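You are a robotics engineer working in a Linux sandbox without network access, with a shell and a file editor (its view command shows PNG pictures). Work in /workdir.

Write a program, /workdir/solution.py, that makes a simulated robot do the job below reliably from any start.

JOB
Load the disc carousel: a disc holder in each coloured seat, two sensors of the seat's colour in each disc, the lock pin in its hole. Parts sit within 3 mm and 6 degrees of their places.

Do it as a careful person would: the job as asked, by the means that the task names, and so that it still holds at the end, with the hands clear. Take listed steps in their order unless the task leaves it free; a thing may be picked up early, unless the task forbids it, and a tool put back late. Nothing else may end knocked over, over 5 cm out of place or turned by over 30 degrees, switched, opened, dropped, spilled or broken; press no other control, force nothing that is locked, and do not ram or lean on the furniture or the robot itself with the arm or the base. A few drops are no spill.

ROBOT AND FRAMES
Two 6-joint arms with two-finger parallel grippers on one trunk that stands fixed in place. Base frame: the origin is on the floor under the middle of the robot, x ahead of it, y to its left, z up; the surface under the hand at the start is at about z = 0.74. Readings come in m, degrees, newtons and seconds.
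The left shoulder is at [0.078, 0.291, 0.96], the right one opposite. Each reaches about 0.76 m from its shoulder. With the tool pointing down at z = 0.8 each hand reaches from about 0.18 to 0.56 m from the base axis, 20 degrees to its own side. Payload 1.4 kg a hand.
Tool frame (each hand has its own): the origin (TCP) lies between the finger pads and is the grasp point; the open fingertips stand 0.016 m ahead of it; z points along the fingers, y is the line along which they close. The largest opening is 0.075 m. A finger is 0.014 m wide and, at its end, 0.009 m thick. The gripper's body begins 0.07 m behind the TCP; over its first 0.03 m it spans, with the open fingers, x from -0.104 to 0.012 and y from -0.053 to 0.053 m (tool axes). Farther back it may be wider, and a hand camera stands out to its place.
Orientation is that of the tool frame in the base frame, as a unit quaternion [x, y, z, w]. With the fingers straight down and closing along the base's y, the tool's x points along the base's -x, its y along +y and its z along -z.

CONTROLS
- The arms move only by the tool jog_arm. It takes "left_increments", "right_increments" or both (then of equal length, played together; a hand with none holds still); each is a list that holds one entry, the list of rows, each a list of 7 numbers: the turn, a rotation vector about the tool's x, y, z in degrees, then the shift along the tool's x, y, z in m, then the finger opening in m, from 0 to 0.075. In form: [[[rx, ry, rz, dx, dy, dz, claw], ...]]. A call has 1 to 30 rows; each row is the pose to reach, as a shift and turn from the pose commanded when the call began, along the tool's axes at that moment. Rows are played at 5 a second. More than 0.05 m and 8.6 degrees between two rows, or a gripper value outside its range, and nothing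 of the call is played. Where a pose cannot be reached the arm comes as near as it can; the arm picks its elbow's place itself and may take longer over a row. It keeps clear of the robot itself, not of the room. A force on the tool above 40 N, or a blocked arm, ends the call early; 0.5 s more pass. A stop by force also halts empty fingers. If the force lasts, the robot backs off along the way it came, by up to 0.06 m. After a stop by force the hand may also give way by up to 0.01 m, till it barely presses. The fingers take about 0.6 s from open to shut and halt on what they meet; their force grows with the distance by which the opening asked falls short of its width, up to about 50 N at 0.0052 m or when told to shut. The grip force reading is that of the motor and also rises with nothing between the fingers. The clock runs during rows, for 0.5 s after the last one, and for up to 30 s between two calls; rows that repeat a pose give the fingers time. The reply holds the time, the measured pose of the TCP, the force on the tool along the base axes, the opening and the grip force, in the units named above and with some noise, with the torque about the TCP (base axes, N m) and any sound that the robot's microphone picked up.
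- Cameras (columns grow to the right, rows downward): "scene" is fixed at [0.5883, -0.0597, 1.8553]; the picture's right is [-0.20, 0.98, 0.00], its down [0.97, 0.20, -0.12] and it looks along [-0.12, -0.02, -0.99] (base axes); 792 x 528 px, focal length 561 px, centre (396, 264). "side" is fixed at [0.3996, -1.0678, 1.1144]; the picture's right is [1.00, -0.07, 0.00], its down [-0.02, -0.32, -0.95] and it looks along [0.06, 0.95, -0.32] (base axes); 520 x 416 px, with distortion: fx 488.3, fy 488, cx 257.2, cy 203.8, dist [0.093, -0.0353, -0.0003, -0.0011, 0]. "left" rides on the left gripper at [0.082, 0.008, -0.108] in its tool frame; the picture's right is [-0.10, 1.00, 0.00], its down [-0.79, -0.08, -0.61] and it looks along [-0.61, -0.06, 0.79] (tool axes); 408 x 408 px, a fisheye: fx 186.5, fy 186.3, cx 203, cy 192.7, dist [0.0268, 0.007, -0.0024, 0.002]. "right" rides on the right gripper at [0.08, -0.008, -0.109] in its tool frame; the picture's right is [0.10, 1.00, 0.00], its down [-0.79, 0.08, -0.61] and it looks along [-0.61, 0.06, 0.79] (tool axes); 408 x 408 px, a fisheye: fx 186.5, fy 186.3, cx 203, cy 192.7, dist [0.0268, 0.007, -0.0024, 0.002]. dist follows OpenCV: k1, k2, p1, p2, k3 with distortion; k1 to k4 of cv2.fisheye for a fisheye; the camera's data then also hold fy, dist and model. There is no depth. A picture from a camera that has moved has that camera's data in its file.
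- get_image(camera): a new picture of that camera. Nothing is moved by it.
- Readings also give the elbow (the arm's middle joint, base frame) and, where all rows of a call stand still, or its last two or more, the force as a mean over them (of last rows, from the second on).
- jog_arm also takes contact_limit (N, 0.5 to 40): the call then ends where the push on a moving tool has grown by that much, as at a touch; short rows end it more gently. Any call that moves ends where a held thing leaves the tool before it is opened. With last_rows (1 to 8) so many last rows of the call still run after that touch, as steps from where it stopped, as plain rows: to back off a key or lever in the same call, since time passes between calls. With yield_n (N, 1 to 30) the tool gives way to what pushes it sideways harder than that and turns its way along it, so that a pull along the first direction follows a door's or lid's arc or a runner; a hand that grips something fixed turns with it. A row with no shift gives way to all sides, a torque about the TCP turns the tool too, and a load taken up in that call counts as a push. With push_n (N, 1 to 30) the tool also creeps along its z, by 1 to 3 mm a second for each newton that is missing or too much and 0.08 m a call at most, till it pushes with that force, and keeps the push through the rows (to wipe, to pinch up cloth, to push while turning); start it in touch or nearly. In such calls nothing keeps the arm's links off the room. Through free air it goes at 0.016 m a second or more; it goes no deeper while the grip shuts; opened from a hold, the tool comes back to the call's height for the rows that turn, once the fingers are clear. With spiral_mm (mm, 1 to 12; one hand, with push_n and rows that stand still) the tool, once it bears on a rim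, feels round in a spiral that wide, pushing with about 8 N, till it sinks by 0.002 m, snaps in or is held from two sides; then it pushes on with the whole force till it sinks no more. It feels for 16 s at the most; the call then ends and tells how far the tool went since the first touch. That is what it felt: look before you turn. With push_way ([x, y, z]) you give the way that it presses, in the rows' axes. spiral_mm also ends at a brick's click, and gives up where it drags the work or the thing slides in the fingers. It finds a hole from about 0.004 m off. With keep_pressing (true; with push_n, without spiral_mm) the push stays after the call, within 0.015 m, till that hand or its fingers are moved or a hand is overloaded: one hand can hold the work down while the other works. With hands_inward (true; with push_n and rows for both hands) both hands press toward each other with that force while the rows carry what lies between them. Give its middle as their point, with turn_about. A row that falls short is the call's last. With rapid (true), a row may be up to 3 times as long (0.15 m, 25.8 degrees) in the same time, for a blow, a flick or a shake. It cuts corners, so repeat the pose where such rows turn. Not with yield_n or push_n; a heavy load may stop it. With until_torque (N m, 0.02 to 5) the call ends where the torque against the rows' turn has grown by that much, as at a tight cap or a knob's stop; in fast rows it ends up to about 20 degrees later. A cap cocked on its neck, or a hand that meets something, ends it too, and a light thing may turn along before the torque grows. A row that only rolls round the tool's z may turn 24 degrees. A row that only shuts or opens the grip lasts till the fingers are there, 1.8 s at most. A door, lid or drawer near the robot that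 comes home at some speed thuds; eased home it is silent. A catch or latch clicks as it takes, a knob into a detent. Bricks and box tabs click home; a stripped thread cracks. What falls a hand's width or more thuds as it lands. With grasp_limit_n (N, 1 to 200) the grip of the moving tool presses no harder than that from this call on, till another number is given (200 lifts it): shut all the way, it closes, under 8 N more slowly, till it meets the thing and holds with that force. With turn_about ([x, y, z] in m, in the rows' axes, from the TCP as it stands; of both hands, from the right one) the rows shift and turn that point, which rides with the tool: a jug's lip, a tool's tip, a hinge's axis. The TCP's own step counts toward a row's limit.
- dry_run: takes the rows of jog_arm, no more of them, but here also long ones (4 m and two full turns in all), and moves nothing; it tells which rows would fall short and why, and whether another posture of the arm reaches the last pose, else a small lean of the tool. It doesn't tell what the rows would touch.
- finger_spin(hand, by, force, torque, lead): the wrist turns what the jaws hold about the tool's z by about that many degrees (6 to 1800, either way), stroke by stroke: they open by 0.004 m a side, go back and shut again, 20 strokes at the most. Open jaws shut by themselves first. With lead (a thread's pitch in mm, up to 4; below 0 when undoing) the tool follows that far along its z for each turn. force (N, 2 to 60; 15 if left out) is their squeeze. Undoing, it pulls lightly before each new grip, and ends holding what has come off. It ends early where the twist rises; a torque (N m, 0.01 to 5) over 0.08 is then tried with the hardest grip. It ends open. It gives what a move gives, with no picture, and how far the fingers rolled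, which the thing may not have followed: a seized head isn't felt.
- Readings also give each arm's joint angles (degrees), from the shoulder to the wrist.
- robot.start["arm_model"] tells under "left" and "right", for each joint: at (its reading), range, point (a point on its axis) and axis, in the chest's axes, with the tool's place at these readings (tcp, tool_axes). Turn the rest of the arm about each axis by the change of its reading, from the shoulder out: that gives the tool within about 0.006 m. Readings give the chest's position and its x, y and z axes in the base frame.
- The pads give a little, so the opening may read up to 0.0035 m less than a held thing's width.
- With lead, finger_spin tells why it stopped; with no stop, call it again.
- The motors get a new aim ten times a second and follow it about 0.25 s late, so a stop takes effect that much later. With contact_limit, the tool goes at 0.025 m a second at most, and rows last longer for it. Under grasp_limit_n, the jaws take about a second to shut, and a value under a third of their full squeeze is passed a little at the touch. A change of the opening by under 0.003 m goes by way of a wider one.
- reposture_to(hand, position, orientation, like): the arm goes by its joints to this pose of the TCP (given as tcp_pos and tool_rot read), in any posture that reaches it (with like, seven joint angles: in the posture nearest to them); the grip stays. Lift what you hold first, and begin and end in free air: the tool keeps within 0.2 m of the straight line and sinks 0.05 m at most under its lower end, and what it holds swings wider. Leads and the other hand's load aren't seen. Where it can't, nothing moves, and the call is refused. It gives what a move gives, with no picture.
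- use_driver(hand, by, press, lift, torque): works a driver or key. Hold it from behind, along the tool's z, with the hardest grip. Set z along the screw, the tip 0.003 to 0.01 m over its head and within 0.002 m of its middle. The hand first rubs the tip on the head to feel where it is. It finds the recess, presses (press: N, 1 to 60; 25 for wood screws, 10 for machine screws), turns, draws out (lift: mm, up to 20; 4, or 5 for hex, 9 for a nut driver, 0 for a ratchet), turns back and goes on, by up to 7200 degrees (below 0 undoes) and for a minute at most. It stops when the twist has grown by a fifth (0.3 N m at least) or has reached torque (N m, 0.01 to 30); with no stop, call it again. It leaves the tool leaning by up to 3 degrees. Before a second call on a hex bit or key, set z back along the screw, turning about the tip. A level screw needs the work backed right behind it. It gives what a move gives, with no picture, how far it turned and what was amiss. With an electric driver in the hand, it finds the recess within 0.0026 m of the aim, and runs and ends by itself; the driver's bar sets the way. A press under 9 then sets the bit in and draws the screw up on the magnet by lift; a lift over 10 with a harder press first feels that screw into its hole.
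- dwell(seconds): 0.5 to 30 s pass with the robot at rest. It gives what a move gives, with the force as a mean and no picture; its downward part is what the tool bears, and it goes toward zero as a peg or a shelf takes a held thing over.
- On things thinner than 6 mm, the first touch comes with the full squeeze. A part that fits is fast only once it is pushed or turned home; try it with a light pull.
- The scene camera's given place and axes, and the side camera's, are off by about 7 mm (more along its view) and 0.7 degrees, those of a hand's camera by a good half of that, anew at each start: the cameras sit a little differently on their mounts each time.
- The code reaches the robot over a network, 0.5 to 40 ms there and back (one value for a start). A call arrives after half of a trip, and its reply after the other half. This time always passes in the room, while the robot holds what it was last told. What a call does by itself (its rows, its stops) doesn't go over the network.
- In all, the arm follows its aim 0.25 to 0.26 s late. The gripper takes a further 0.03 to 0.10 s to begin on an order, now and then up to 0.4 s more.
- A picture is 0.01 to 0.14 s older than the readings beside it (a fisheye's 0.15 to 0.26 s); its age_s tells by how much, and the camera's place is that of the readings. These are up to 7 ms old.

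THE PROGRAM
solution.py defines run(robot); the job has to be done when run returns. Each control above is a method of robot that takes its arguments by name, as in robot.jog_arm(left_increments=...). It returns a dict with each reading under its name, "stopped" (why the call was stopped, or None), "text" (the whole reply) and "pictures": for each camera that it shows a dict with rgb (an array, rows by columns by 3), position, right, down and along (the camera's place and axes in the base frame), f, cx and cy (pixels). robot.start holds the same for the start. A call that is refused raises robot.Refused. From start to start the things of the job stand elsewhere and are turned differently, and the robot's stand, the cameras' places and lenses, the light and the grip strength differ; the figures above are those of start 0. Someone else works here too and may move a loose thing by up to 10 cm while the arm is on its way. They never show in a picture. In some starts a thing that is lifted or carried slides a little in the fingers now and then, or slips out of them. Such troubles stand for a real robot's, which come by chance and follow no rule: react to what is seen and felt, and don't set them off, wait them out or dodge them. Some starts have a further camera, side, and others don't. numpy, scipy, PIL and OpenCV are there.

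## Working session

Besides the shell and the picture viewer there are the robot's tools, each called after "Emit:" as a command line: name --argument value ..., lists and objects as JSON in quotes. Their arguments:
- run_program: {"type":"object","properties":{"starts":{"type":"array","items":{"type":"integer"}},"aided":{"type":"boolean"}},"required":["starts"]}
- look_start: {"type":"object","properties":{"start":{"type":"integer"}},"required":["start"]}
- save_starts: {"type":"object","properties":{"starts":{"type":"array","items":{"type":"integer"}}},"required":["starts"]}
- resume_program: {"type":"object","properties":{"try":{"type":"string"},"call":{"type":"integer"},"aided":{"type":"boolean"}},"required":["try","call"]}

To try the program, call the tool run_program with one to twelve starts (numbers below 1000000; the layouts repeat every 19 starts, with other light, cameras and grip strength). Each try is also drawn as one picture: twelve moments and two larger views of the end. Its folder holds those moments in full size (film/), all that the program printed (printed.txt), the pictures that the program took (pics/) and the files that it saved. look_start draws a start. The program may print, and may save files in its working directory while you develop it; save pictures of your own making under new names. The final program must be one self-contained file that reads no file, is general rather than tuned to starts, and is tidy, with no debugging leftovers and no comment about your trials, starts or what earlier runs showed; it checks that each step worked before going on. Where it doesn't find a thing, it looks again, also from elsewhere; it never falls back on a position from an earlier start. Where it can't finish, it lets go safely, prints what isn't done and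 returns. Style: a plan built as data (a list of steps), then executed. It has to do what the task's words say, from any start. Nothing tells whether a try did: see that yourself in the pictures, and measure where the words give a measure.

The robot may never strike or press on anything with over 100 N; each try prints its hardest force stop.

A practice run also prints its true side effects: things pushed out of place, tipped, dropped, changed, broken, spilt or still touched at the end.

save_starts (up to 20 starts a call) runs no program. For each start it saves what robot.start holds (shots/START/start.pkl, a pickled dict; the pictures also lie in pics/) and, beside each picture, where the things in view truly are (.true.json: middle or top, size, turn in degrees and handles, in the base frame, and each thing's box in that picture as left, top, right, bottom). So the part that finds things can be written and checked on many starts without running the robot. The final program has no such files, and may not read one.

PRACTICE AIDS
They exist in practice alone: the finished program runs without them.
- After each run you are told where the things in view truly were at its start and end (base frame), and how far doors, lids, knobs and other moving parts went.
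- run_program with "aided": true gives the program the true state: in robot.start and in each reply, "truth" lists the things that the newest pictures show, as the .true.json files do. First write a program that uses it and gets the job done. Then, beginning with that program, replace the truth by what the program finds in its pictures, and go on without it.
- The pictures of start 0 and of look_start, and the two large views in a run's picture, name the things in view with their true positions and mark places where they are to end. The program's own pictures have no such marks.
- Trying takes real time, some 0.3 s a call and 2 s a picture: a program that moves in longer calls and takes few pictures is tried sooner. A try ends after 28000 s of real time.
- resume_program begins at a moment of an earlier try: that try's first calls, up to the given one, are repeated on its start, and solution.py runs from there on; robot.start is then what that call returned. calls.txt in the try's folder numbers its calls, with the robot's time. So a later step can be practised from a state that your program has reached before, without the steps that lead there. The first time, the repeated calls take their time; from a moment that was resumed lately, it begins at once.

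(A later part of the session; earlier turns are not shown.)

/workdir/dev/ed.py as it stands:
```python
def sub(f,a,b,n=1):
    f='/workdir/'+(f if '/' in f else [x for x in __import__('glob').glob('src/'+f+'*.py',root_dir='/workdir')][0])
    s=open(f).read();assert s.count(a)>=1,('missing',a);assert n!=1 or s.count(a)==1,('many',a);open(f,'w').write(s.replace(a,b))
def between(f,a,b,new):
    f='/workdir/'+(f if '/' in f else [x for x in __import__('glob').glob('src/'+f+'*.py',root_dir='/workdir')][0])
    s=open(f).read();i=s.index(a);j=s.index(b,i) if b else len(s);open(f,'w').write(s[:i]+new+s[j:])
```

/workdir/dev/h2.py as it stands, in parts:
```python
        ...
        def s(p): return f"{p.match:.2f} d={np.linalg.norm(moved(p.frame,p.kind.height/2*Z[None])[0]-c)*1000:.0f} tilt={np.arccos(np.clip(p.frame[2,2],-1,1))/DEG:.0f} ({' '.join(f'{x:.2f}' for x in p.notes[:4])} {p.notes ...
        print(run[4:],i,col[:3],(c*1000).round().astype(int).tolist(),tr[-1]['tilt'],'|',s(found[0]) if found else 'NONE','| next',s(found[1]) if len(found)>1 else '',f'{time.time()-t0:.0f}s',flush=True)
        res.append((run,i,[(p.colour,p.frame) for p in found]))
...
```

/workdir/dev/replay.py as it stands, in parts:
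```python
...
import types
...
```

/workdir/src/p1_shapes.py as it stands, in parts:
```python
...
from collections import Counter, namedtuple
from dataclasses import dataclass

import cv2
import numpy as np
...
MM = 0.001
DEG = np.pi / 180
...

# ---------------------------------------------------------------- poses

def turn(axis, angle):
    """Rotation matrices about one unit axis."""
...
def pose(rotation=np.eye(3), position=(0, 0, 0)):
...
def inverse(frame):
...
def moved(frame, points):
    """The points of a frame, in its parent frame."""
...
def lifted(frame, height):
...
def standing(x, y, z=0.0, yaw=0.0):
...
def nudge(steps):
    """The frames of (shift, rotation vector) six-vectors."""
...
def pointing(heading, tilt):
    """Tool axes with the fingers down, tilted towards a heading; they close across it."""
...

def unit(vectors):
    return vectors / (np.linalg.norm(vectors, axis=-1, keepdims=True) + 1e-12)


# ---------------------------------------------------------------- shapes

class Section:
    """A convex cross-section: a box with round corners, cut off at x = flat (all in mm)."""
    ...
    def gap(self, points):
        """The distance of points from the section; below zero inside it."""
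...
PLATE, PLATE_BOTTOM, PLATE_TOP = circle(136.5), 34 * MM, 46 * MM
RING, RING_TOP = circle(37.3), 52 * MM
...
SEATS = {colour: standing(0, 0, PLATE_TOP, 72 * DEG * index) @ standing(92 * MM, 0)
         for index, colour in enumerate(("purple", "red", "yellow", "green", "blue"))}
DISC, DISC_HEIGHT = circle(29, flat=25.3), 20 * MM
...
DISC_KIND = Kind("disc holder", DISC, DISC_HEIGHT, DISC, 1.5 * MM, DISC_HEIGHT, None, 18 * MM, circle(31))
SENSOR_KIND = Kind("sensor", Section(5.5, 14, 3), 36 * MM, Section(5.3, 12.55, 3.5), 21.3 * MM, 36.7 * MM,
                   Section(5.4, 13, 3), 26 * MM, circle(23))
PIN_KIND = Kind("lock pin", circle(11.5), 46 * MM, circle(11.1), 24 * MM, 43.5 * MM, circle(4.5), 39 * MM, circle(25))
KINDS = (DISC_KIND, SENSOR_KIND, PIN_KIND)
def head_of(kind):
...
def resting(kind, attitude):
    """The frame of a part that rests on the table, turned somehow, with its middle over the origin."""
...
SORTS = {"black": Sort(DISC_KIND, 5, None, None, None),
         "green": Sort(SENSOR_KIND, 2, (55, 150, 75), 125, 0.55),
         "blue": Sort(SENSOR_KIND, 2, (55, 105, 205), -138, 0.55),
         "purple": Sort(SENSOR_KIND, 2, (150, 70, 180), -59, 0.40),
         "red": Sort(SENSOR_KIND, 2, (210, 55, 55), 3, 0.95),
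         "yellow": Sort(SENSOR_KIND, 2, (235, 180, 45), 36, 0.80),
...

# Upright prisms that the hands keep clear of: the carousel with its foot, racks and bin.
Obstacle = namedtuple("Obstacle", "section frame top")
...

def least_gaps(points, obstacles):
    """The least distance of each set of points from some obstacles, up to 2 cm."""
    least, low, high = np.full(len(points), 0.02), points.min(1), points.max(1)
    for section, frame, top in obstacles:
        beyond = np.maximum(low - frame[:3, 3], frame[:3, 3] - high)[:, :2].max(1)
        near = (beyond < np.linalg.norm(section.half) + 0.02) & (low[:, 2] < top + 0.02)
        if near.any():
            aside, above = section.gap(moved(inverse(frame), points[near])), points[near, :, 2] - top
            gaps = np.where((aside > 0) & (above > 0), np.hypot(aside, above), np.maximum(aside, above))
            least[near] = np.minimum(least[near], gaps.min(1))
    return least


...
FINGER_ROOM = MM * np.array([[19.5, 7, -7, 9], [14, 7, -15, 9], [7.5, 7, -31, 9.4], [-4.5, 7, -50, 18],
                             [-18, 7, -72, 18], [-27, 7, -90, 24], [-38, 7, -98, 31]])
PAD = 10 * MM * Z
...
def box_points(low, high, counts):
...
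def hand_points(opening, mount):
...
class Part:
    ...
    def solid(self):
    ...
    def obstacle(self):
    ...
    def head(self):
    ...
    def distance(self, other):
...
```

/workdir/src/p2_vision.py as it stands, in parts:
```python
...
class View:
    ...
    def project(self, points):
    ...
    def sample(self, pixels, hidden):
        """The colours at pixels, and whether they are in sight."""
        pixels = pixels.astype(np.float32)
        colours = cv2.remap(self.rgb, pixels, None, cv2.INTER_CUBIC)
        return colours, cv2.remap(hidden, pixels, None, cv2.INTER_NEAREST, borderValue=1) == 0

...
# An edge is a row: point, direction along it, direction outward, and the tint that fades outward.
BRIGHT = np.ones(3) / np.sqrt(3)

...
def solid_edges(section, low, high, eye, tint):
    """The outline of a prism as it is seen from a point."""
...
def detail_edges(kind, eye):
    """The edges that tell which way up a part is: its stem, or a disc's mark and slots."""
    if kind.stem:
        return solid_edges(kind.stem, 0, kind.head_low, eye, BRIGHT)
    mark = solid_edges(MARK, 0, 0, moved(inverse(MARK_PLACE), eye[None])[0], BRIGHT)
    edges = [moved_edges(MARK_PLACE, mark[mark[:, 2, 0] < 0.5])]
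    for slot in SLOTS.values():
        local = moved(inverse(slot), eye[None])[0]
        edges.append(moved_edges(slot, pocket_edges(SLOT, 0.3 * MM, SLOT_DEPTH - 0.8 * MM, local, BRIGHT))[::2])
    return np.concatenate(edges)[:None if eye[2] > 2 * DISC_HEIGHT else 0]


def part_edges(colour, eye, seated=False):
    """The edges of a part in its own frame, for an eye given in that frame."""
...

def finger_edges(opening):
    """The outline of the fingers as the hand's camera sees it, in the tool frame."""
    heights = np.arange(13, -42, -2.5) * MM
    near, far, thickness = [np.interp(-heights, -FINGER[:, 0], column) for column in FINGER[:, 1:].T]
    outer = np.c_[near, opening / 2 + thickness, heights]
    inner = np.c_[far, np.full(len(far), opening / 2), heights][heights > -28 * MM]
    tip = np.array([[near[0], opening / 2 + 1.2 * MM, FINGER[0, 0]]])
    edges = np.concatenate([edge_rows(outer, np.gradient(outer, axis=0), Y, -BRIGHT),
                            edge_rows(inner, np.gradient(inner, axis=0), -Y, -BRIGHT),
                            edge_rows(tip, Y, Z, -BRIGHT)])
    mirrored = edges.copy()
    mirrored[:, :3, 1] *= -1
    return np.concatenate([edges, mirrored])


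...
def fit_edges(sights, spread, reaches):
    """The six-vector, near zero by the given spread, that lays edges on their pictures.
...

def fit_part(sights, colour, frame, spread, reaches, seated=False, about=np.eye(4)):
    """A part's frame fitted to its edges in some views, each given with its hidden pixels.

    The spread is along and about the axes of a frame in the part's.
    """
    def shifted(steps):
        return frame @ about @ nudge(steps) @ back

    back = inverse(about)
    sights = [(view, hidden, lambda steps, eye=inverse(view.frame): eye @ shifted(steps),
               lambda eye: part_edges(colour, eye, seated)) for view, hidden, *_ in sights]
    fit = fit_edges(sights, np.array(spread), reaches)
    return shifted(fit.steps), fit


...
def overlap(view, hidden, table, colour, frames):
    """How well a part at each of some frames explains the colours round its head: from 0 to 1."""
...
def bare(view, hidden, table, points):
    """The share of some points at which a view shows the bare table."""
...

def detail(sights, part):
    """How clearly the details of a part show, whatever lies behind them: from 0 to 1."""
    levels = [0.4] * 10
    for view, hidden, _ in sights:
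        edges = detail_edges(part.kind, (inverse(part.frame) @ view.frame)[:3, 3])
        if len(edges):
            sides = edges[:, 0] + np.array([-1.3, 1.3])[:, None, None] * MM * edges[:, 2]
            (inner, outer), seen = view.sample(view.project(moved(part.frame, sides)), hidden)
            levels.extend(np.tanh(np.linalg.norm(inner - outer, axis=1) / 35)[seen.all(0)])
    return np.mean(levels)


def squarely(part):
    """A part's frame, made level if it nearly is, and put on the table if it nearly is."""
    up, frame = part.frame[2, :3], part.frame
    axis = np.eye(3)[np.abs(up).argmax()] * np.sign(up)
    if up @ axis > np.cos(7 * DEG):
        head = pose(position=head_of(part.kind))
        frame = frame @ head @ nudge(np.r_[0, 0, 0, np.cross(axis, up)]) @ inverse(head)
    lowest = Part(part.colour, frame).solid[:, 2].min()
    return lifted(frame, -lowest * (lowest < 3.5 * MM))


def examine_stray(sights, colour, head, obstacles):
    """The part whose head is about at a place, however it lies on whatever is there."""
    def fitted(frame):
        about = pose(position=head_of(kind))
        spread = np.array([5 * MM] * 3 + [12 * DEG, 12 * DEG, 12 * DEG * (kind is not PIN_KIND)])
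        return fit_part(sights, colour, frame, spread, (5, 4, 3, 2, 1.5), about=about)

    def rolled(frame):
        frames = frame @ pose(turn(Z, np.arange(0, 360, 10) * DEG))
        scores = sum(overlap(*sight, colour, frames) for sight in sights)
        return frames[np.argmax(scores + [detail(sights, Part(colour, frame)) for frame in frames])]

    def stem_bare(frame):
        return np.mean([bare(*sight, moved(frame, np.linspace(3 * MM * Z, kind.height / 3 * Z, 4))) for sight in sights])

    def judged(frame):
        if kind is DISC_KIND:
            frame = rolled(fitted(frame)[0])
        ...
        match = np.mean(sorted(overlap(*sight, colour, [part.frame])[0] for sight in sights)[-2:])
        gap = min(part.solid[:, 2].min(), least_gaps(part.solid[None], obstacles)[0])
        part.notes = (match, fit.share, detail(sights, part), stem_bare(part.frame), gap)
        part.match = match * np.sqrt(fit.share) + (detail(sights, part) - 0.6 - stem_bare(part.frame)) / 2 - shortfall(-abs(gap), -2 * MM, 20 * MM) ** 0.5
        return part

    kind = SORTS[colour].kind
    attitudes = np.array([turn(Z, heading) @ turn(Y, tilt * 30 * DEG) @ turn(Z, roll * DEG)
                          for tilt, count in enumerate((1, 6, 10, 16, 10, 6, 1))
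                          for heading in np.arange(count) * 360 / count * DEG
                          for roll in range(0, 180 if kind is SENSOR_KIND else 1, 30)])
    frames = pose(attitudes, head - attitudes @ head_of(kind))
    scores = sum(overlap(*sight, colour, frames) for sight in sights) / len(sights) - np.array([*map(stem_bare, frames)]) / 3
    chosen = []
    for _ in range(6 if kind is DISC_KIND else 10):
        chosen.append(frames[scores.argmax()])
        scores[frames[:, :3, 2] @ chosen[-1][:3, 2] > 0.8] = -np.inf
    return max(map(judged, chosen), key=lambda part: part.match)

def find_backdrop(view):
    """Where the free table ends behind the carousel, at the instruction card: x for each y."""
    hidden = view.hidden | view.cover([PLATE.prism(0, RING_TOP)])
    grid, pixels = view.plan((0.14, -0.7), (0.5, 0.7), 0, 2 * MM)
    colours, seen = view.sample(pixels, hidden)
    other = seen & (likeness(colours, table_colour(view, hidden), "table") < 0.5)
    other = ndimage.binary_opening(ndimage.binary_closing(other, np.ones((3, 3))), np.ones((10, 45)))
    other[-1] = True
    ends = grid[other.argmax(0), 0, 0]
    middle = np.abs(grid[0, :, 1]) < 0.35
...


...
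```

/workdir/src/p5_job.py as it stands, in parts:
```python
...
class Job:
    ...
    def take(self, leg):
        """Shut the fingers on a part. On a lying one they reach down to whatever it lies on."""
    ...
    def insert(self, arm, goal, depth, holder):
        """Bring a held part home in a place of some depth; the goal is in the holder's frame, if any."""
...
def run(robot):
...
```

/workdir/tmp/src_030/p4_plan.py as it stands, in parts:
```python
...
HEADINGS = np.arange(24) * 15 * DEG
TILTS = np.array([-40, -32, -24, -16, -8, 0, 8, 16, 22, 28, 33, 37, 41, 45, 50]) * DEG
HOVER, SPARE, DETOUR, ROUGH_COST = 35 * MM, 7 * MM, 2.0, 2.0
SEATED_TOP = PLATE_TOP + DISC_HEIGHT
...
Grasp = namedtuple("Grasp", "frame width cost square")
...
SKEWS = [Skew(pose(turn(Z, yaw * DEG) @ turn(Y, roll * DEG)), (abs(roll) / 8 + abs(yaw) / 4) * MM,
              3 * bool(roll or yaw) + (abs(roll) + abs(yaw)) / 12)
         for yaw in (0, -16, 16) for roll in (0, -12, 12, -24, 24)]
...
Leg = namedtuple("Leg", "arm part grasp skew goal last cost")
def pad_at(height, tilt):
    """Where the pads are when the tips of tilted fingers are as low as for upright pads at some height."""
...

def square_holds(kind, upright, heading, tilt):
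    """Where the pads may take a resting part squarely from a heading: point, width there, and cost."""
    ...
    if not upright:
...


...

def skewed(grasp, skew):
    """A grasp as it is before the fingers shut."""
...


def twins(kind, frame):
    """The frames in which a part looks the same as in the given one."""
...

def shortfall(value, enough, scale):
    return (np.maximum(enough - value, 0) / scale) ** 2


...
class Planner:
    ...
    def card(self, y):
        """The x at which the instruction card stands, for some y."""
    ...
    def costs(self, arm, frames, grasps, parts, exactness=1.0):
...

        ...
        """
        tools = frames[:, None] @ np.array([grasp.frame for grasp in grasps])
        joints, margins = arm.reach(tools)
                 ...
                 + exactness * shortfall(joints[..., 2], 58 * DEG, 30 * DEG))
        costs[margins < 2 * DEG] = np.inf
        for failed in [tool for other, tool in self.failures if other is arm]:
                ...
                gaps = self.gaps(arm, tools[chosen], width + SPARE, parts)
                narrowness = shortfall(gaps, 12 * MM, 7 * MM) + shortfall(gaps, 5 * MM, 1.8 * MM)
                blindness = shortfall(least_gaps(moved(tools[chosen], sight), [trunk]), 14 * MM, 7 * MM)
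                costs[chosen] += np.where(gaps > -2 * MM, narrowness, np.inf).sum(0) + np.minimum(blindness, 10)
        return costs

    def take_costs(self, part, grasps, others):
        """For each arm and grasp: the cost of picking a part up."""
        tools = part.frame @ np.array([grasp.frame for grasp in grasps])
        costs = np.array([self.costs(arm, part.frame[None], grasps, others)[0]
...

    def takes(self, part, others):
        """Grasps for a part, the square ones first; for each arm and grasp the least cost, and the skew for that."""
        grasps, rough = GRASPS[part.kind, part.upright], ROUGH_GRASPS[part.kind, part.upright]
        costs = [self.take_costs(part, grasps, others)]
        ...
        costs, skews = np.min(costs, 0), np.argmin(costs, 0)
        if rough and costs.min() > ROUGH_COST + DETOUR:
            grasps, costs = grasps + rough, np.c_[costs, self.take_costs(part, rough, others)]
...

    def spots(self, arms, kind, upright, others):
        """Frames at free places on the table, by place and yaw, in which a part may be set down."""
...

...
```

```bash
cd /workdir && export OMP_NUM_THREADS=1 OPENBLAS_NUM_THREADS=1 && cat > tmp/e2.py <<'E'
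import sys;sys.path.insert(0,'dev')
from ed import *
sub('p1','''def unit(vectors):
    return vectors / (np.linalg.norm(vectors, axis=-1, keepdims=True) + 1e-12)
''','''def unit(vectors):
    return vectors / (np.linalg.norm(vectors, axis=-1, keepdims=True) + 1e-12)


def shortfall(value, enough, scale):
    return (np.maximum(enough - value, 0) / scale) ** 2
''')
sub('p4','''def shortfall(value, enough, scale):
    return (np.maximum(enough - value, 0) / scale) ** 2
''','''def narrowness(gaps):
    """The cost of the hand's gaps from things."""
    return np.where(gaps > -2 * MM, shortfall(gaps, 12 * MM, 7 * MM) + shortfall(gaps, 5 * MM, 1.8 * MM), np.inf)


def frames_of(grasps):
    return np.array([grasp.frame for grasp in grasps])


def attitudes_for(part):
    """How a part may be set down on its way: standing if it stands, and else on one of its flat sides."""
    sides = HEADINGS[::24 if part.kind is DISC_KIND else 6]
    return [np.eye(3)] if part.upright else turn(Y, 90 * DEG) @ turn(Z, sides)
''')
sub('p4','HOVER, SPARE, DETOUR, ROUGH_COST = 35 * MM, 7 * MM, 2.0, 2.0','''HOVER, SPARE, DETOUR, ROUGH_COST, DRAG_COST = 35 * MM, 7 * MM, 2.0, 2.0, 7.0
STEEP = -np.cos(56 * DEG)''')
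between('p4','def square_holds','def skewed','''def square_holds(kind, heading, tilt):
    """Where the pads may take a standing part squarely from a heading: point, width there, and cost."""
    across, (thin, wide), centre = abs(np.sin(heading)), 2 * kind.head.half, pad_at(kind.grip_height, tilt)
    if kind is PIN_KIND:
        return [(centre, wide, 0.0)]
    if kind is DISC_KIND:
        short = wide / 2 - DISC.flat if across > 0.999 else 0
        return [(centre - short / 2 * X + up * MM * Z, wide - short, up) for up in (0, 3) if short or across < 0.72]
    if across > 0.999:
        return [(centre + MM * (along * Y + up * Z), thin, (abs(along) + up) / 6) for along in (-7, 0, 7) for up in (0, 7)]
    return [(centre + 6 * MM * Z, wide, 1.0)] if across < 0.001 else []


def rough_holds(kind, heading, tilt):
    """Holds askew or off the middle, which only do for carrying a hemmed-in part to a free spot."""
    (ahead, aside, _), holds = turn(Z, heading).T, []
    alongs, ups = ((-9, 0, 9), (0, 3)) if kind is DISC_KIND else ((-5, 0, 5), (-4, 7 * (kind is SENSOR_KIND)))
    for up in ups:
        span = (kind.bulk if up < 0 else kind.head).points @ aside[:2]
        centre = pad_at(kind.grip_height + up * MM, tilt) + (span.max() + span.min()) / 2 * aside
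        centre -= 6 * MM * np.sin(tilt) * ahead * (kind is DISC_KIND)
        holds += [(centre + along * MM * ahead, np.round(np.ptp(span), 3), ROUGH_COST + 2 * (along / alongs[-1]) ** 2)
                  for along in alongs]
    return holds


def standing_grasps(holds, headings):
    return {kind: [Grasp(pose(axes, point - axes @ PAD), width, cost + (tilt / (28 * DEG)) ** 2, holds is square_holds)
                   for heading in headings for tilt, axes in zip(TILTS, pointing(heading, TILTS))
                   for point, width, cost in holds(kind, heading, tilt)] for kind in KINDS}


def stray_grasps(kind):
    """Grasps from all round for a part that doesn't stand, those from above its head first."""
    tilts, grasps = np.arange(36) * 10 * DEG, []
    for heading in HEADINGS[::6 if kind is SENSOR_KIND else 3]:
        across = turn(Z, heading) @ Y
        span = kind.head.points @ across[:2]
        centre = head_of(kind) + 2 * MM * Z + (span.max() + span.min()) / 2 * across
        grasps += [(axes, centre, np.round(np.ptp(span), 3), 0) for axes in pointing(heading, tilts)]
    for side in (-90 * DEG, 90 * DEG):
        grasps += [(axes, kind.height / 2 * Z, kind.height, 1) for axes in turn(X, side) @ pointing(0, tilts)]
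    grasps = [Grasp(pose(axes, centre - axes @ (PAD + back * MM * Z)), width, cost + (back / 8) ** 2, True)
              for axes, centre, width, cost in grasps for back in (0, 4, 8, 12)]
    return sorted(grasps, key=lambda grasp: grasp.frame[2, 2])


GRASPS, ROUGH_GRASPS = standing_grasps(square_holds, HEADINGS), standing_grasps(rough_holds, np.arange(48) * 7.5 * DEG)
STRAY_GRASPS = {kind: stray_grasps(kind) for kind in KINDS}


def touches(part):
    """Ways to set the shut fingertips on top of a low part."""
    top, (tip, edge) = np.r_[part.solid.mean(0)[:2], part.solid[:, 2].max()], FINGER_ROOM[0, :2]
    offsets = [(0 * X, 0)] + [(offset, 1) for offset in turn(Z, HEADINGS[::3]) @ X * 0.65 * part.kind.head.half.max()]
    return [Grasp(inverse(part.frame) @ pose(axes, top + offset - axes @ (edge * np.sign(tilt), 0, tip)),
                  0.0, cost + (tilt / (28 * DEG)) ** 2, False)
            for tilt in TILTS[3:-1] for axes in pointing(HEADINGS, tilt) for offset, cost in offsets]


''')
sub('p4','''        tools = frames[:, None] @ np.array([grasp.frame for grasp in grasps])''','''        tools = frames[:, None] @ frames_of(grasps)''')
sub('p4','''        costs[margins < 2 * DEG] = np.inf''','''        costs[(margins < 2 * DEG) | (tools[..., 2, 2] > STEEP)] = np.inf''')
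sub('p4','''                narrowness = shortfall(gaps, 12 * MM, 7 * MM) + shortfall(gaps, 5 * MM, 1.8 * MM)
''','')
sub('p4','np.where(gaps > -2 * MM, narrowness, np.inf).sum(0)','narrowness(gaps).sum(0)')
sub('p4','''        tools = part.frame @ np.array([grasp.frame for grasp in grasps])''','''        tools = part.frame @ frames_of(grasps)''')
sub('p4','''        grasps, rough = GRASPS[part.kind, part.upright], ROUGH_GRASPS[part.kind, part.upright]''','''        grasps, rough = (GRASPS if part.upright else STRAY_GRASPS)[part.kind], ROUGH_GRASPS[part.kind]''')
sub('p4','if rough and costs.min()','if part.upright and costs.min()')
between('p4','    def spots(',None,'''    def room(self, points, obstacles):
        """How far points of the table are from some obstacles, from the card and from the near edge."""
        gaps = [section.gap(moved(inverse(frame), points)) for section, frame, _ in obstacles]
        return np.min([*gaps, self.card(points[:, 1]) - points[:, 0], points[:, 0] - NEAR_EDGE], 0)

    def spots(self, arms, kind, attitude, others):
        """Frames at free places on the table, by place and yaw, in which a part may be set down."""
        grid = box_points((-120, -300, 0), (240, 300, 0), (25, 41, 1))
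        gaps = self.room(grid, STATION + [other.obstacle for other in others])
        gaps -= (kind.bulk if attitude[2, 2] > 0.5 else kind.fallen).half.max()
        stretch = np.array([np.linalg.norm((grid - arm.shoulder)[:, :2], axis=1) for arm in arms])
        merit = np.minimum(gaps, 45 * MM) * 3 - np.maximum(np.abs(stretch - 0.36).max(0), 0.06)
        merit[gaps < 10 * MM] = -np.inf
        spots = []
        while len(spots) < 6 and np.isfinite(merit.max()):
            spots.append(grid[merit.argmax()])
            merit[np.linalg.norm(grid - spots[-1], axis=1) < 40 * MM] = -np.inf
        return pose(turn(Z, HEADINGS), np.reshape(spots, (-1, 1, 3))) @ resting(kind, attitude)

    def parkings(self, leg, parts):
        """Frames in which a held part may be set down again, the best first, and last where it was."""
        spots = np.concatenate([self.spots([leg.arm], leg.part.kind, attitude, parts) for attitude in attitudes_for(leg.part)])
        costs = np.array([self.costs(leg.arm, frames, [leg.grasp], parts)[:, 0] for frames in spots])
        return [spots[k, costs[k].argmin()] for k in np.argsort(costs.min(1))[:3] if costs[k].min() < np.inf] + [leg.part.frame]

    def legs(self, part, goal, parts, detour=DETOUR, later=()):
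        """Ways to carry a part on: to its goal, or else to a spot from which that is easier.

        For a part that doesn't stand, the goal is to stand on the table.
        The later parts will be on the carousel by the time a part is fetched from its spot.
        """
        kind, others = part.kind, [other for other in parts if other is not part]
        grasps, takes, skews = self.takes(part, others)
        finals = [grasp for grasp in grasps if grasp.square and grasp.frame[2, 2] < STEEP]
        goals = [twins(kind, goal) if part.upright else np.concatenate(self.spots([arm], kind, np.eye(3), others)[:3])
                 for arm in self.arms]
        puts = np.array([self.costs(arm, frames, finals, others, 3.0 if part.upright else 1.0)
                         for arm, frames in zip(self.arms, goals)])
        direct = takes[:, None, :len(finals)] + puts
        a, g, k = np.unravel_index(direct.argmin(), direct.shape)
        legs = [Leg(self.arms[a], part, grasps[k], SKEWS[skews[a, k]], goals[a][g], part.upright, direct.min())]
        onward = puts.min(1) + [grasp.cost for grasp in finals]
        bounds = takes.min(1)[:, None] + onward.min(1) + detour
        for (a, b), attitude in product(sorted(np.ndindex(2, 2), key=lambda pair: bounds[pair]), attitudes_for(part)):
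            if bounds[a, b] >= min(leg.cost for leg in legs):
                break
            tools = resting(kind, attitude) @ frames_of(grasps)
            lowest = moved(tools, hand_points(SPARE, self.arms[a].mount))[..., 2].min(1)
            low = np.where(tools[:, 2, 2] < STEEP, narrowness(lowest + 6 * MM), np.inf)
            firsts, seconds = np.argsort(takes[a] + low)[:16], np.argsort(onward[b] + low[:len(finals)])[:16]
            for frames in self.spots([self.arms[a], self.arms[b]], kind, attitude, others):
                down = self.costs(self.arms[a], frames, [grasps[k] for k in firsts], others)
                up = self.costs(self.arms[b], frames, [grasps[k] for k in seconds], others + list(later))
                total = takes[a, firsts] + down + (up + onward[b, seconds]).min(1)[:, None] + detour
                y, k = np.unravel_index(total.argmin(), total.shape)
                legs.append(Leg(self.arms[a], part, grasps[firsts[k]], SKEWS[skews[a, firsts[k]]],
                                frames[y], False, total.min()))
        return [leg for leg in legs if np.isfinite(leg.cost)]

    def drags(self, part, parts, detour):
        """Ways to draw a low part over the table, also from under the plate, to where it is easier to take."""
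        if part.solid[:, 2].max() > (DISC_HEIGHT if part.kind is DISC_KIND else 12 * MM) + MM:
            return []
        others, grasps, legs = [other for other in parts if other is not part], touches(part), []
        starts, size = self.take_costs(part, grasps, others), part.obstacle.section.half.max()
        for heading, length in product(HEADINGS, (50 * MM, 85 * MM)):
            path = pose(position=np.linspace(0, length, 6)[:, None] * (turn(Z, heading) @ X))
            gaps = self.room((path @ part.obstacle.frame)[:, :3, 3], FURNITURE + [other.obstacle for other in others]) - size
            if gaps.min() > min(gaps[0] - MM, 5 * MM) and gaps[-1] > 10 * MM:
                end = Part(part.colour, path[-1] @ part.frame)
                after = self.takes(Part(part.colour, path[-2] @ part.frame), others)[1].min() + DRAG_COST + detour
                for arm, costs in zip(self.arms, starts):
                    best = np.argsort(costs)[:24]
                    way = self.costs(arm, path @ part.frame, [grasps[k] for k in best], others)
                    costs = costs[best] + way.max(0) - np.minimum(way[0], 99) + after + 10 * length
                    legs.append(Leg(arm, part, grasps[best[costs.argmin()]], SKEWS[0], end.frame, False, costs.min()))
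        return [leg for leg in legs if np.isfinite(leg.cost)]

''')
between('p1','# Upright prisms that','def least_gaps','''# Upright prisms that the hands keep clear of: the carousel's foot, racks and bin, and its plate above the table.
Obstacle = namedtuple("Obstacle", "section frame top")
FURNITURE = [Obstacle(Section(136, 80), standing(0, 0), 12 * MM),
             Obstacle(Section(20, 111), standing(-3 * MM, -292 * MM), 13 * MM),
             Obstacle(Section(20, 111), standing(-95 * MM, -292 * MM), 13 * MM),
             Obstacle(Section(24, 24), standing(91 * MM, -235 * MM), 31 * MM),
             Obstacle(Section(120, 95), standing(395 * MM, 390 * MM), 130 * MM)]
STATION = [*FURNITURE, Obstacle(PLATE, standing(0, 0), PLATE_TOP), *[Obstacle(RING, seat, RING_TOP) for seat in SEATS.values()]]
NEAR_EDGE = -0.19


''')
sub('p1','from dataclasses import dataclass\n','from dataclasses import dataclass\nfrom itertools import product\n')
E
python3 tmp/e2.py && (python3 dev/h2.py 030_0,030_2,030_5 > tmp/o1.txt 2>&1 &  python3 dev/h2.py 030_9,030_11,030_13 > tmp/o2.txt 2>&1; wait); cat tmp/o1.txt tmp/o2.txt
```

```text
0 128 bla [-55, 167, 10] 0 | 0.87 d=1 tilt=0 (0.74 0.97 0.90 0.00 0) | next 0.17 d=37 tilt=45 (0.56 0.21 0.42 0.00 1) 2s
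0 163 bla [51, 46, 62] 0 | 0.91 d=2 tilt=0 (0.80 0.92 0.87 0.00 0) | next  1s
0 191 gre [-55, -174, 5] 91 | 0.89 d=5 tilt=99 (0.87 0.90 0.73 0.00 0) | next 0.20 d=11 tilt=91 (0.36 0.55 0.46 0.00 0) 3s
0 223 blu [-180, -351, 5] 91 | 0.86 d=6 tilt=107 (0.80 0.93 0.80 0.02 0) | next 0.20 d=23 tilt=31 (0.56 0.38 0.32 0.00 0) 1s
0 252 blu [26, -240, 11] 88 | 0.55 d=6 tilt=110 (0.80 0.80 0.47 0.20 -2) | next 0.12 d=21 tilt=89 (0.77 0.78 0.46 0.96 -1) 3s
0 279 pur [-34, -445, 5] 91 | 0.90 d=5 tilt=99 (0.89 0.89 0.72 0.00 0) | next 0.29 d=16 tilt=47 (0.54 0.42 0.48 0.00 0) 1s
0 306 red [-24, 223, 13] 90 | 0.45 d=8 tilt=110 (0.66 0.53 0.53 0.00 0) | next 0.34 d=25 tilt=100 (0.56 0.43 0.58 0.02 2) 3s
0 333 red [-58, 15, 64] 108 | 0.72 d=3 tilt=115 (0.83 0.64 0.71 0.00 -0) | next  1s
0 360 yel [-160, -245, 18] 0 | 0.91 d=0 tilt=0 (0.91 0.97 0.63 0.00 0) | next -0.03 d=8 tilt=95 (0.19 0.20 0.52 0.17 0) 3s
0 387 yel [-170, -184, 5] 91 | 0.48 d=13 tilt=122 (0.66 0.59 0.56 0.00 0) | next -0.13 d=33 tilt=28 (0.37 0.32 0.43 0.17 5) 2s
0 417 ora [78, -6, 57] 90 | 0.55 d=2 tilt=90 (0.85 0.75 0.67 0.00 -6) | next 0.08 d=29 tilt=37 (0.51 0.21 0.35 0.00 3) 1s
0 445 bla [-46, 28, 62] 4 | 0.74 d=2 tilt=0 (0.65 0.91 0.88 0.00 -2) | next  1s
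0 477 bla [-51, 171, 30] 0 | -0.01 d=112 tilt=80 (0.44 0.32 0.58 0.16 -5) | next -0.52 d=133 tilt=130 (0.47 0.46 0.40 0.00 -17) 3s
2 126 bla [212, 142, 10] 0 | 1.02 d=2 tilt=0 (0.91 0.93 0.89 0.00 0) | next 0.04 d=410 tilt=163 (0.30 0.26 0.40 0.02 -0) 5s
2 154 bla [36, 118, 62] 0 | 0.98 d=2 tilt=0 (0.82 0.99 0.94 0.00 0) | next 0.14 d=33 tilt=90 (0.59 0.30 0.56 0.33 1) 2s
2 183 gre [-70, -42, 64] 0 | 0.49 d=16 tilt=139 (0.70 0.74 0.38 0.00 1) | next 0.13 d=18 tilt=30 (0.59 0.33 0.67 0.00 7) 1s
2 213 gre [-130, 131, 5] 91 | 0.84 d=5 tilt=102 (0.88 0.87 0.64 0.00 0) | next -0.16 d=26 tilt=36 (0.42 0.21 0.38 0.00 7) 4s
2 243 blu [59, -160, 12] 90 | 0.66 d=5 tilt=107 (0.83 0.83 0.50 0.08 0) | next 0.02 d=30 tilt=26 (0.39 0.19 0.42 0.08 2) 3s
2 271 blu [153, -271, 18] 0 | 0.83 d=2 tilt=0 (0.90 0.92 0.63 0.09 0) | next 0.75 d=142 tilt=114 (0.83 0.87 0.59 0.00 -2) 2s
Traceback (most recent call last):
  File "/workdir/dev/h2.py", line 19, in <module>
    t0=time.time();found=sorted(job.strays([V[j] for j in views],d['place'],col),key=lambda p:-p.match)
                         ~~~~~~^^^^^^^^^^^^^^^^^^^^^^^^^^^^^^^^^^^^^^^^^^^^^^^^^^^^^^^^^^^^^^^^^^^^^^^^
  File "/workdir/src/p5_job.py", line 230, in strays
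    yield examine_stray(sights, colour, head, obstacles)
          ~~~~~~~~~~~~~^^^^^^^^^^^^^^^^^^^^^^^^^^^^^^^^^
  File "/workdir/src/p2_vision.py", line 471, in examine_stray
    return max(map(judged, chosen), key=lambda part: part.match)
  File "/workdir/src/p2_vision.py", line 452, in judged
    frame, fit = fitted(frame)
                 ~~~~~~^^^^^^^
  File "/workdir/src/p2_vision.py", line 439, in fitted
    return fit_part(sights, colour, frame, spread, (5, 4, 3, 2, 1.5), about=about)
  File "/workdir/src/p2_vision.py", line 238, in fit_part
    fit = fit_edges(sights, np.array(spread), reaches)
  File "/workdir/src/p2_vision.py", line 212, in fit_edges
    traces.append(trace(view, hidden, frame, edges(inverse(frame)[:3, 3]), reach))
                  ~~~~~^^^^^^^^^^^^^^^^^^^^^^^^^^^^^^^^^^^^^^^^^^^^^^^^^^^^^^^^^^
  File "/workdir/src/p2_vision.py", line 183, in trace
    colours, seen = view.sample(start[:, None] + offsets[:, None] * normals[:, None], hidden)
                    ~~~~~~~~~~~^^^^^^^^^^^^^^^^^^^^^^^^^^^^^^^^^^^^^^^^^^^^^^^^^^^^^^^^^^^^^^
  File "/workdir/src/p2_vision.py", line 46, in sample
    colours = cv2.remap(self.rgb, pixels, None, cv2.INTER_CUBIC)
cv2.error: OpenCV(4.12.0) /io/opencv/modules/imgproc/src/imgwarp.cpp:1703: error: (-215:Assertion failed) !_map1.empty() in function 'remap'

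9 122 bla [89, 232, 10] 0 | 1.04 d=2 tilt=0 (0.88 1.00 0.93 0.00 -0) | next 0.63 d=189 tilt=180 (0.76 0.91 0.40 0.00 0) 2s
9 149 bla [74, 225, 30] 0 | NONE | next  0s
9 206 blu [-34, -226, 12] 90 | 0.65 d=4 tilt=107 (0.81 0.77 0.55 0.06 -0) | next 0.18 d=18 tilt=110 (0.36 0.44 0.48 0.00 -0) 3s
9 236 blu [63, -351, 18] 0 | 0.83 d=2 tilt=0 (0.92 0.95 0.61 0.15 0) | next -0.03 d=12 tilt=117 (0.13 0.21 0.41 0.00 0) 2s
9 263 pur [195, 92, 5] 91 | 0.70 d=2 tilt=90 (0.76 0.80 0.68 0.04 0) | next 0.57 d=3 tilt=90 (0.68 0.79 0.61 0.09 0) 3s
9 291 pur [233, -207, 14] 93 | 0.57 d=4 tilt=97 (0.84 0.63 0.41 0.00 0) | next 0.23 d=14 tilt=60 (0.54 0.37 0.39 0.00 0) 2s
9 321 red [-150, -59, 18] 0 | 0.80 d=1 tilt=0 (0.88 0.89 0.54 0.00 -0) | next 0.80 d=1 tilt=0 (0.87 0.91 0.54 0.00 -0) 4s
9 355 yel [-62, 46, 64] 0 | 0.28 d=16 tilt=131 (0.48 0.68 0.38 0.00 1) | next 0.28 d=13 tilt=21 (0.48 0.55 0.44 0.00 0) 2s
9 390 yel [132, -144, 14] 93 | 0.71 d=0 tilt=90 (0.86 0.89 0.55 0.15 0) | next -0.45 d=159 tilt=64 (0.28 0.15 0.31 0.18 8) 3s
9 419 ora [-105, 13, 69] 180 | 0.41 d=16 tilt=90 (0.71 0.38 0.54 0.00 1) | next -0.66 d=26 tilt=39 (0.42 0.28 0.54 0.00 19) 1s
Traceback (most recent call last):
  File "/workdir/dev/h2.py", line 19, in <module>
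    t0=time.time();found=sorted(job.strays([V[j] for j in views],d['place'],col),key=lambda p:-p.match)
                         ~~~~~~^^^^^^^^^^^^^^^^^^^^^^^^^^^^^^^^^^^^^^^^^^^^^^^^^^^^^^^^^^^^^^^^^^^^^^^^
  File "/workdir/src/p5_job.py", line 230, in strays
    yield examine_stray(sights, colour, head, obstacles)
          ~~~~~~~~~~~~~^^^^^^^^^^^^^^^^^^^^^^^^^^^^^^^^^
  File "/workdir/src/p2_vision.py", line 471, in examine_stray
    return max(map(judged, chosen), key=lambda part: part.match)
  File "/workdir/src/p2_vision.py", line 451, in judged
    frame = rolled(fitted(frame)[0])
                   ~~~~~~^^^^^^^
  File "/workdir/src/p2_vision.py", line 439, in fitted
    return fit_part(sights, colour, frame, spread, (5, 4, 3, 2, 1.5), about=about)
  File "/workdir/src/p2_vision.py", line 238, in fit_part
    fit = fit_edges(sights, np.array(spread), reaches)
  File "/workdir/src/p2_vision.py", line 212, in fit_edges
    traces.append(trace(view, hidden, frame, edges(inverse(frame)[:3, 3]), reach))
                  ~~~~~^^^^^^^^^^^^^^^^^^^^^^^^^^^^^^^^^^^^^^^^^^^^^^^^^^^^^^^^^^
  File "/workdir/src/p2_vision.py", line 183, in trace
    colours, seen = view.sample(start[:, None] + offsets[:, None] * normals[:, None], hidden)
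                    ~~~~~~~~~~~^^^^^^^^^^^^^^^^^^^^^^^^^^^^^^^^^^^^^^^^^^^^^^^^^^^^^^^^^^^^^^
  File "/workdir/src/p2_vision.py", line 46, in sample
    colours = cv2.remap(self.rgb, pixels, None, cv2.INTER_CUBIC)
cv2.error: OpenCV(4.12.0) /io/opencv/modules/imgproc/src/imgwarp.cpp:1703: error: (-215:Assertion failed) !_map1.empty() in function 'remap'
```

```bash
cd /workdir && export OMP_NUM_THREADS=1 OPENBLAS_NUM_THREADS=1 && cat > tmp/e3.py <<'E'
import sys;sys.path.insert(0,'dev')
from ed import *
sub('p2','''        pixels = pixels.astype(np.float32)
''','''        if not pixels.size:
            return np.zeros(pixels.shape[:2] + (3,)), np.zeros(pixels.shape[:2], bool)
        pixels = pixels.astype(np.float32)
''')
sub('p2','BRIGHT = np.ones(3) / np.sqrt(3)','BRIGHT, WARM = unit(np.ones(3)), unit(np.array([1.0, 0.0, -1.0]))')
sub('p2','return solid_edges(kind.stem, 0, kind.head_low, eye, BRIGHT)','''edges = solid_edges(kind.stem, 0, kind.head_low, eye, WARM)
        return edges[edges[:, 0, 2] < kind.head_low]''')
between('p2','def fit_part','# ------','''def fit_part(sights, colour, frame, spread, reaches, seated=False, edges=part_edges):
    """A part's frame fitted to its edges in some views, each given with its hidden pixels.

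    The spread is along and about the part's own axes.
    """
    sights = [(view, hidden, lambda steps, relative=inverse(view.frame) @ frame: relative @ nudge(steps),
               lambda eye: edges(colour, eye, seated)) for view, hidden, *_ in sights]
    fit = fit_edges(sights, np.array(spread), reaches)
    return frame @ nudge(fit.steps), fit


''')
sub('p2','def finger_edges','''def all_edges(colour, eye, seated):
    kind = SORTS[colour].kind
    return np.concatenate([part_edges(colour, eye, seated), detail_edges(kind, eye)][:2 if kind.stem else 1])


def finger_edges''')
between('p2','def detail(','def find_backdrop','''def detail(sights, part):
    """How clearly the details of a part show, whatever lies behind them: from 0 to 1."""
    levels = [0.4] * 10
    for view, hidden, _ in sights:
        edges = detail_edges(part.kind, (inverse(part.frame) @ view.frame)[:3, 3])
        sides = edges[:, 0] + np.array([-1.3, 1.3])[:, None, None] * MM * edges[:, 2]
        (inner, outer), seen = view.sample(view.project(moved(part.frame, sides)), hidden)
        levels.extend(np.tanh(np.linalg.norm(inner - outer, axis=1) / 35)[seen.all(0)])
    return np.mean(levels)


def examine_stray(sights, colour, head, obstacles):
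    """The part whose head is about at a place, lying level or leaning on whatever is there."""
    def fitted(frame, level):
        spread = np.kron(np.eye(2), frame[:3, :3].T) @ np.diag([5 * MM] * 3 + [12 * DEG * (not level)] * 2 + [12 * DEG])
        spread[:3, 3:] = np.cross(head_of(kind), spread[3:, 3:], axis=0)
        return fit_part(sights, colour, frame, spread, (5, 4, 3, 2, 1.5), edges=all_edges)[0]

    def rolled(frame):
        frames = frame @ pose(turn(Z, np.arange(0, 360, 10) * DEG))
        scores = sum(overlap(*sight, colour, frames) for sight in sights)
        return frames[np.argmax(scores + [detail(sights, Part(colour, frame)) for frame in frames])]

    def made_level(frame):
        up, about = frame[2, :3], pose(position=head_of(kind))
        side = np.eye(3)[np.abs(up).argmax()] * np.sign(up)
        if kind is not SENSOR_KIND and not side[2]:
            side = unit(up * (1, 1, 0))
        return frame @ about @ pose(Rotation.align_vectors([up], [side])[0].as_matrix().T) @ inverse(about)

    def stem_bare(frame):
        return np.mean([bare(*sight, moved(frame, np.linspace(3 * MM * Z, kind.height / 3 * Z, 4))) for sight in sights])

    def judged(frame, level):
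        part = Part(colour, frame, MM)
        lowest, gap = part.solid[:, 2].min(), least_gaps(part.solid[None], obstacles)[0]
        if level and lowest < 4 * MM:
            part.frame, gap = lifted(frame, -lowest), min(gap, 0)
        match = np.mean(sorted(overlap(*sight, colour, [part.frame])[0] for sight in sights)[-2:])
        share = fit_part(sights, colour, part.frame, np.zeros(6), (1.5,))[1].share
        part.notes = (match, share, detail(sights, part), stem_bare(part.frame), gap)
        part.match = (match * np.sqrt(share) + (detail(sights, part) - 0.6 - stem_bare(part.frame)) / 2
                      - max(abs(gap) - 2 * MM, -lowest - 2 * MM, 0) / (20 * MM) - 0.1 * (not level))
        return part

    kind, parts = SORTS[colour].kind, []
    attitudes = np.array([turn(Z, heading) @ turn(Y, tilt * 30 * DEG) @ turn(Z, roll * DEG)
                          for tilt, count in enumerate((4, 6, 10, 16, 10, 6, 4))
                          for heading in np.arange(count) * 180 / count * (2 if tilt % 6 else 0.25) * DEG
                          for roll in range(0, 180 if kind is SENSOR_KIND else 1, 30)])
    frames = pose(attitudes, head - attitudes @ head_of(kind))
    scores = sum(overlap(*sight, colour, frames) for sight in sights) / len(sights) - np.array([*map(stem_bare, frames)]) / 3
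    for _ in range(6 if kind is DISC_KIND else 12):
        frame = frames[scores.argmax()]
        scores[frames[:, :3, 2] @ frame[:3, 2] > 0.8] = -np.inf
        frame = fitted(rolled(fitted(frame, False)) if kind is DISC_KIND else frame, False)
        parts += [judged(frame, False), judged(fitted(made_level(frame), True), True)]
    return max(parts, key=lambda part: part.match)


''')
sub('p2','''Rotation.align_vectors([up], [side])[0].as_matrix().T''','''Rotation.align_vectors([up], [side])[0].as_matrix()''')
sub('p2','enumerate((4, 6, 10, 16, 10, 6, 4))','enumerate((1, 6, 10, 16, 10, 6, 1))')
sub('p2','np.arange(count) * 180 / count * (2 if tilt % 6 else 0.25) * DEG','np.arange(count) * 360 / count * DEG')
sub('dev/h2.py',"print(run[4:],i,col[:3],(c*1000).round().astype(int).tolist(),tr[-1]['tilt'],'|',s(found[0]) if found else 'NONE','| next',s(found[1]) if len(found)>1 else '',f'{time.time()-t0:.0f}s',flush=True)",
"print(run[4:],i,col[:3],round(c[2]*1000),tr[-1]['tilt'],'|',s(found[0]) if found else 'NONE',*(['|',s(found[1])] if len(found)>1 and found[1].match>0.3 and found[1].distance(found[0])>0.01 else []),flush=True)")
E
python3 tmp/e3.py && time (python3 dev/h2.py 030_0,030_2,030_5 > tmp/o1.txt 2>&1 &  python3 dev/h2.py 030_9,030_11,030_13 > tmp/o2.txt 2>&1; wait); cat tmp/o1.txt tmp/o2.txt
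```

```text
0 128 bla 10 0 | 0.88 d=1 tilt=0 (0.74 0.97 0.90 0.00 0)
0 163 bla 62 0 | 0.91 d=2 tilt=0 (0.80 0.92 0.87 0.00 0)
0 191 gre 5 91 | 0.83 d=1 tilt=90 (0.83 0.84 0.74 0.00 0)
0 223 blu 5 91 | 0.81 d=1 tilt=90 (0.77 0.85 0.79 0.00 0)
0 252 blu 11 88 | 0.69 d=1 tilt=88 (0.88 0.77 0.64 0.00 -1)
0 279 pur 5 91 | 0.82 d=2 tilt=90 (0.87 0.77 0.73 0.02 0)
0 306 red 13 90 | 0.60 d=1 tilt=94 (0.80 0.70 0.66 0.00 1)
0 333 red 64 108 | 0.63 d=3 tilt=114 (0.84 0.65 0.71 0.00 0)
0 360 yel 18 0 | 0.81 d=0 tilt=0 (0.91 0.87 0.53 0.00 0)
0 387 yel 5 91 | 0.66 d=1 tilt=90 (0.80 0.65 0.63 0.00 0)
0 417 ora 57 90 | 0.55 d=17 tilt=90 (0.74 0.69 0.47 0.00 -1)
0 445 bla 62 4 | 0.73 d=1 tilt=0 (0.64 0.83 0.89 0.00 -2)
0 477 bla 30 0 | 0.09 d=115 tilt=90 (0.44 0.24 0.40 0.03 -2)
2 126 bla 10 0 | 1.00 d=2 tilt=0 (0.89 0.92 0.89 0.00 0)
2 154 bla 62 0 | 0.98 d=2 tilt=0 (0.82 0.99 0.94 0.00 0)
2 183 gre 64 0 | 0.69 d=1 tilt=0 (0.79 0.97 0.76 0.00 -5)
2 213 gre 5 91 | 0.83 d=1 tilt=90 (0.87 0.78 0.73 0.00 0)
2 243 blu 12 90 | 0.73 d=1 tilt=91 (0.89 0.84 0.63 0.00 -1)
2 271 blu 18 0 | 0.81 d=2 tilt=0 (0.90 0.91 0.59 0.09 0) | 0.61 d=145 tilt=90 (0.75 0.65 0.62 0.00 -2)
2 298 pur 14 93 | 0.49 d=1 tilt=90 (0.74 0.75 0.60 0.00 -5)
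2 326 pur 46 0 | 0.82 d=2 tilt=0 (0.90 0.93 0.50 0.00 -1)
2 355 red 51 91 | 0.87 d=2 tilt=90 (0.87 0.86 0.73 0.00 2)
2 388 red 18 0 | 0.79 d=0 tilt=0 (0.92 0.86 0.48 0.00 0)
2 418 yel 12 72 | -0.83 d=94 tilt=90 (0.28 0.33 0.43 0.40 16)
2 457 yel 70 0 | NONE
2 487 ora 61 28 | 0.49 d=14 tilt=59 (0.86 0.58 0.47 0.00 -0)
2 518 bla 10 180 | 0.79 d=1 tilt=180 (0.97 0.85 0.40 0.00 0)
2 547 bla 10 180 | 0.76 d=1 tilt=180 (0.97 0.79 0.40 0.00 0)
5 115 bla 30 90 | 0.56 d=2 tilt=90 (0.86 0.60 0.41 0.00 0)
5 144 bla 10 0 | 0.97 d=2 tilt=0 (0.83 0.99 0.89 0.00 0)
5 177 gre 5 91 | 0.81 d=1 tilt=90 (0.89 0.68 0.76 0.00 0)
5 207 gre 5 91 | 0.74 d=1 tilt=90 (0.88 0.62 0.70 0.00 0)
5 234 blu 5 91 | 0.76 d=1 tilt=90 (0.77 0.75 0.78 0.00 0)
5 262 blu 56 76 | 0.49 d=6 tilt=90 (0.79 0.71 0.48 0.00 4)
5 289 pur 64 0 | 0.79 d=1 tilt=0 (0.92 1.00 0.69 0.00 -5)
5 316 pur 18 0 | 0.82 d=0 tilt=0 (0.92 0.82 0.57 0.00 0)
5 357 red 5 91 | 0.92 d=1 tilt=90 (0.93 0.87 0.70 0.00 0)
5 387 yel 18 0 | 0.85 d=0 tilt=0 (0.87 0.98 0.57 0.00 0)
5 439 bla 62 0 | 0.88 d=2 tilt=0 (0.74 0.95 0.92 0.00 0)
5 474 bla 82 0 | -0.00 d=292 tilt=180 (0.16 0.36 0.40 0.00 1)
5 509 bla 10 0 | 0.88 d=2 tilt=0 (0.71 0.98 0.94 0.00 0)
9 122 bla 10 0 | 1.05 d=2 tilt=0 (0.88 1.00 0.93 0.00 0) | 0.93 d=189 tilt=0 (0.77 0.97 0.94 0.00 0)
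9 149 bla 30 0 | NONE
9 206 blu 12 90 | 0.76 d=1 tilt=90 (0.89 0.78 0.74 0.00 0)
9 236 blu 18 0 | 0.80 d=2 tilt=0 (0.92 0.94 0.56 0.14 0)
9 263 pur 5 91 | 0.64 d=2 tilt=90 (0.73 0.73 0.68 0.06 0)
9 291 pur 14 93 | 0.66 d=2 tilt=90 (0.84 0.62 0.60 0.00 0)
9 321 red 18 0 | 0.76 d=0 tilt=0 (0.88 0.86 0.50 0.00 0)
9 355 yel 64 0 | 0.45 d=1 tilt=0 (0.56 0.98 0.72 0.00 -5)
9 390 yel 14 93 | 0.71 d=1 tilt=90 (0.86 0.80 0.60 0.11 0)
9 419 ora 69 180 | 0.45 d=15 tilt=90 (0.72 0.45 0.54 0.00 -1)
9 451 bla 10 0 | 0.94 d=2 tilt=0 (0.77 1.00 0.94 0.00 0)
9 481 bla 56 0 | -0.10 d=8 tilt=180 (0.88 0.39 0.40 0.00 -13)
11 131 bla 30 0 | 0.21 d=149 tilt=26 (0.47 0.42 0.61 0.00 -2)
11 162 bla 62 0 | 0.90 d=2 tilt=0 (0.73 0.99 0.94 0.00 0)
11 193 gre 14 93 | 0.42 d=1 tilt=90 (0.59 0.80 0.71 0.15 -4)
11 224 gre 64 0 | 0.48 d=1 tilt=0 (0.57 0.94 0.75 0.00 -5) | 0.33 d=94 tilt=90 (0.56 0.48 0.69 0.00 -4)
11 253 blu 19 8 | 0.36 d=30 tilt=180 (0.46 0.74 0.53 0.00 -1)
11 285 blu -735 91 | NONE
11 316 pur 5 91 | 0.74 d=2 tilt=90 (0.88 0.56 0.75 0.00 0)
11 347 pur 55 80 | 0.80 d=4 tilt=90 (0.85 0.83 0.64 0.00 2)
11 388 red 12 114 | 0.81 d=2 tilt=116 (0.90 0.91 0.79 0.00 3)
11 418 red 55 91 | 0.72 d=2 tilt=90 (0.84 0.84 0.70 0.00 4)
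11 448 yel 21 123 | 0.35 d=2 tilt=122 (0.72 0.92 0.66 0.00 7)
11 476 yel 18 0 | 0.86 d=0 tilt=0 (0.89 0.95 0.59 0.00 0)
11 505 ora 45 0 | 0.57 d=16 tilt=90 (0.82 0.57 0.50 0.00 -1)
11 534 bla 71 145 | 0.35 d=5 tilt=152 (0.71 0.66 0.40 0.00 3)
11 572 bla 10 0 | 0.95 d=2 tilt=0 (0.79 1.00 0.92 0.00 0)
13 133 bla 10 0 | 0.95 d=2 tilt=0 (0.80 0.97 0.91 0.00 0)
13 161 bla 10 0 | 0.86 d=69 tilt=0 (0.73 0.95 0.88 0.00 0)
13 193 gre 19 153 | 0.30 d=5 tilt=142 (0.63 0.44 0.55 0.00 0)
13 231 blu -735 91 | NONE
13 260 blu 5 91 | 0.75 d=1 tilt=90 (0.83 0.81 0.62 0.01 -1)
13 289 pur 64 0 | 0.68 d=1 tilt=0 (0.87 0.88 0.62 0.00 -5)
13 323 pur 18 0 | 0.69 d=1 tilt=0 (0.91 0.78 0.37 0.00 0)
13 350 red -586 93 | NONE
13 378 red 18 0 | 0.81 d=0 tilt=0 (0.93 0.89 0.47 0.00 0)
13 408 yel 18 0 | 0.71 d=1 tilt=0 (0.85 0.78 0.53 0.00 0)
13 436 yel 14 90 | 0.44 d=2 tilt=90 (0.67 0.56 0.51 0.04 0)
13 465 ora 58 90 | 0.72 d=1 tilt=90 (0.87 0.83 0.77 0.00 -5)
13 498 bla 30 90 | -0.01 d=26 tilt=90 (0.47 0.19 0.43 0.00 -4)
13 525 bla -730 0 | 0.08 d=779 tilt=90 (0.43 0.23 0.45 0.00 -3)
13 561 bla 10 0 | 1.02 d=1 tilt=0 (0.90 0.99 0.86 0.00 0)
real	2m40.681s
user	5m5.822s
sys	0m1.833s
```

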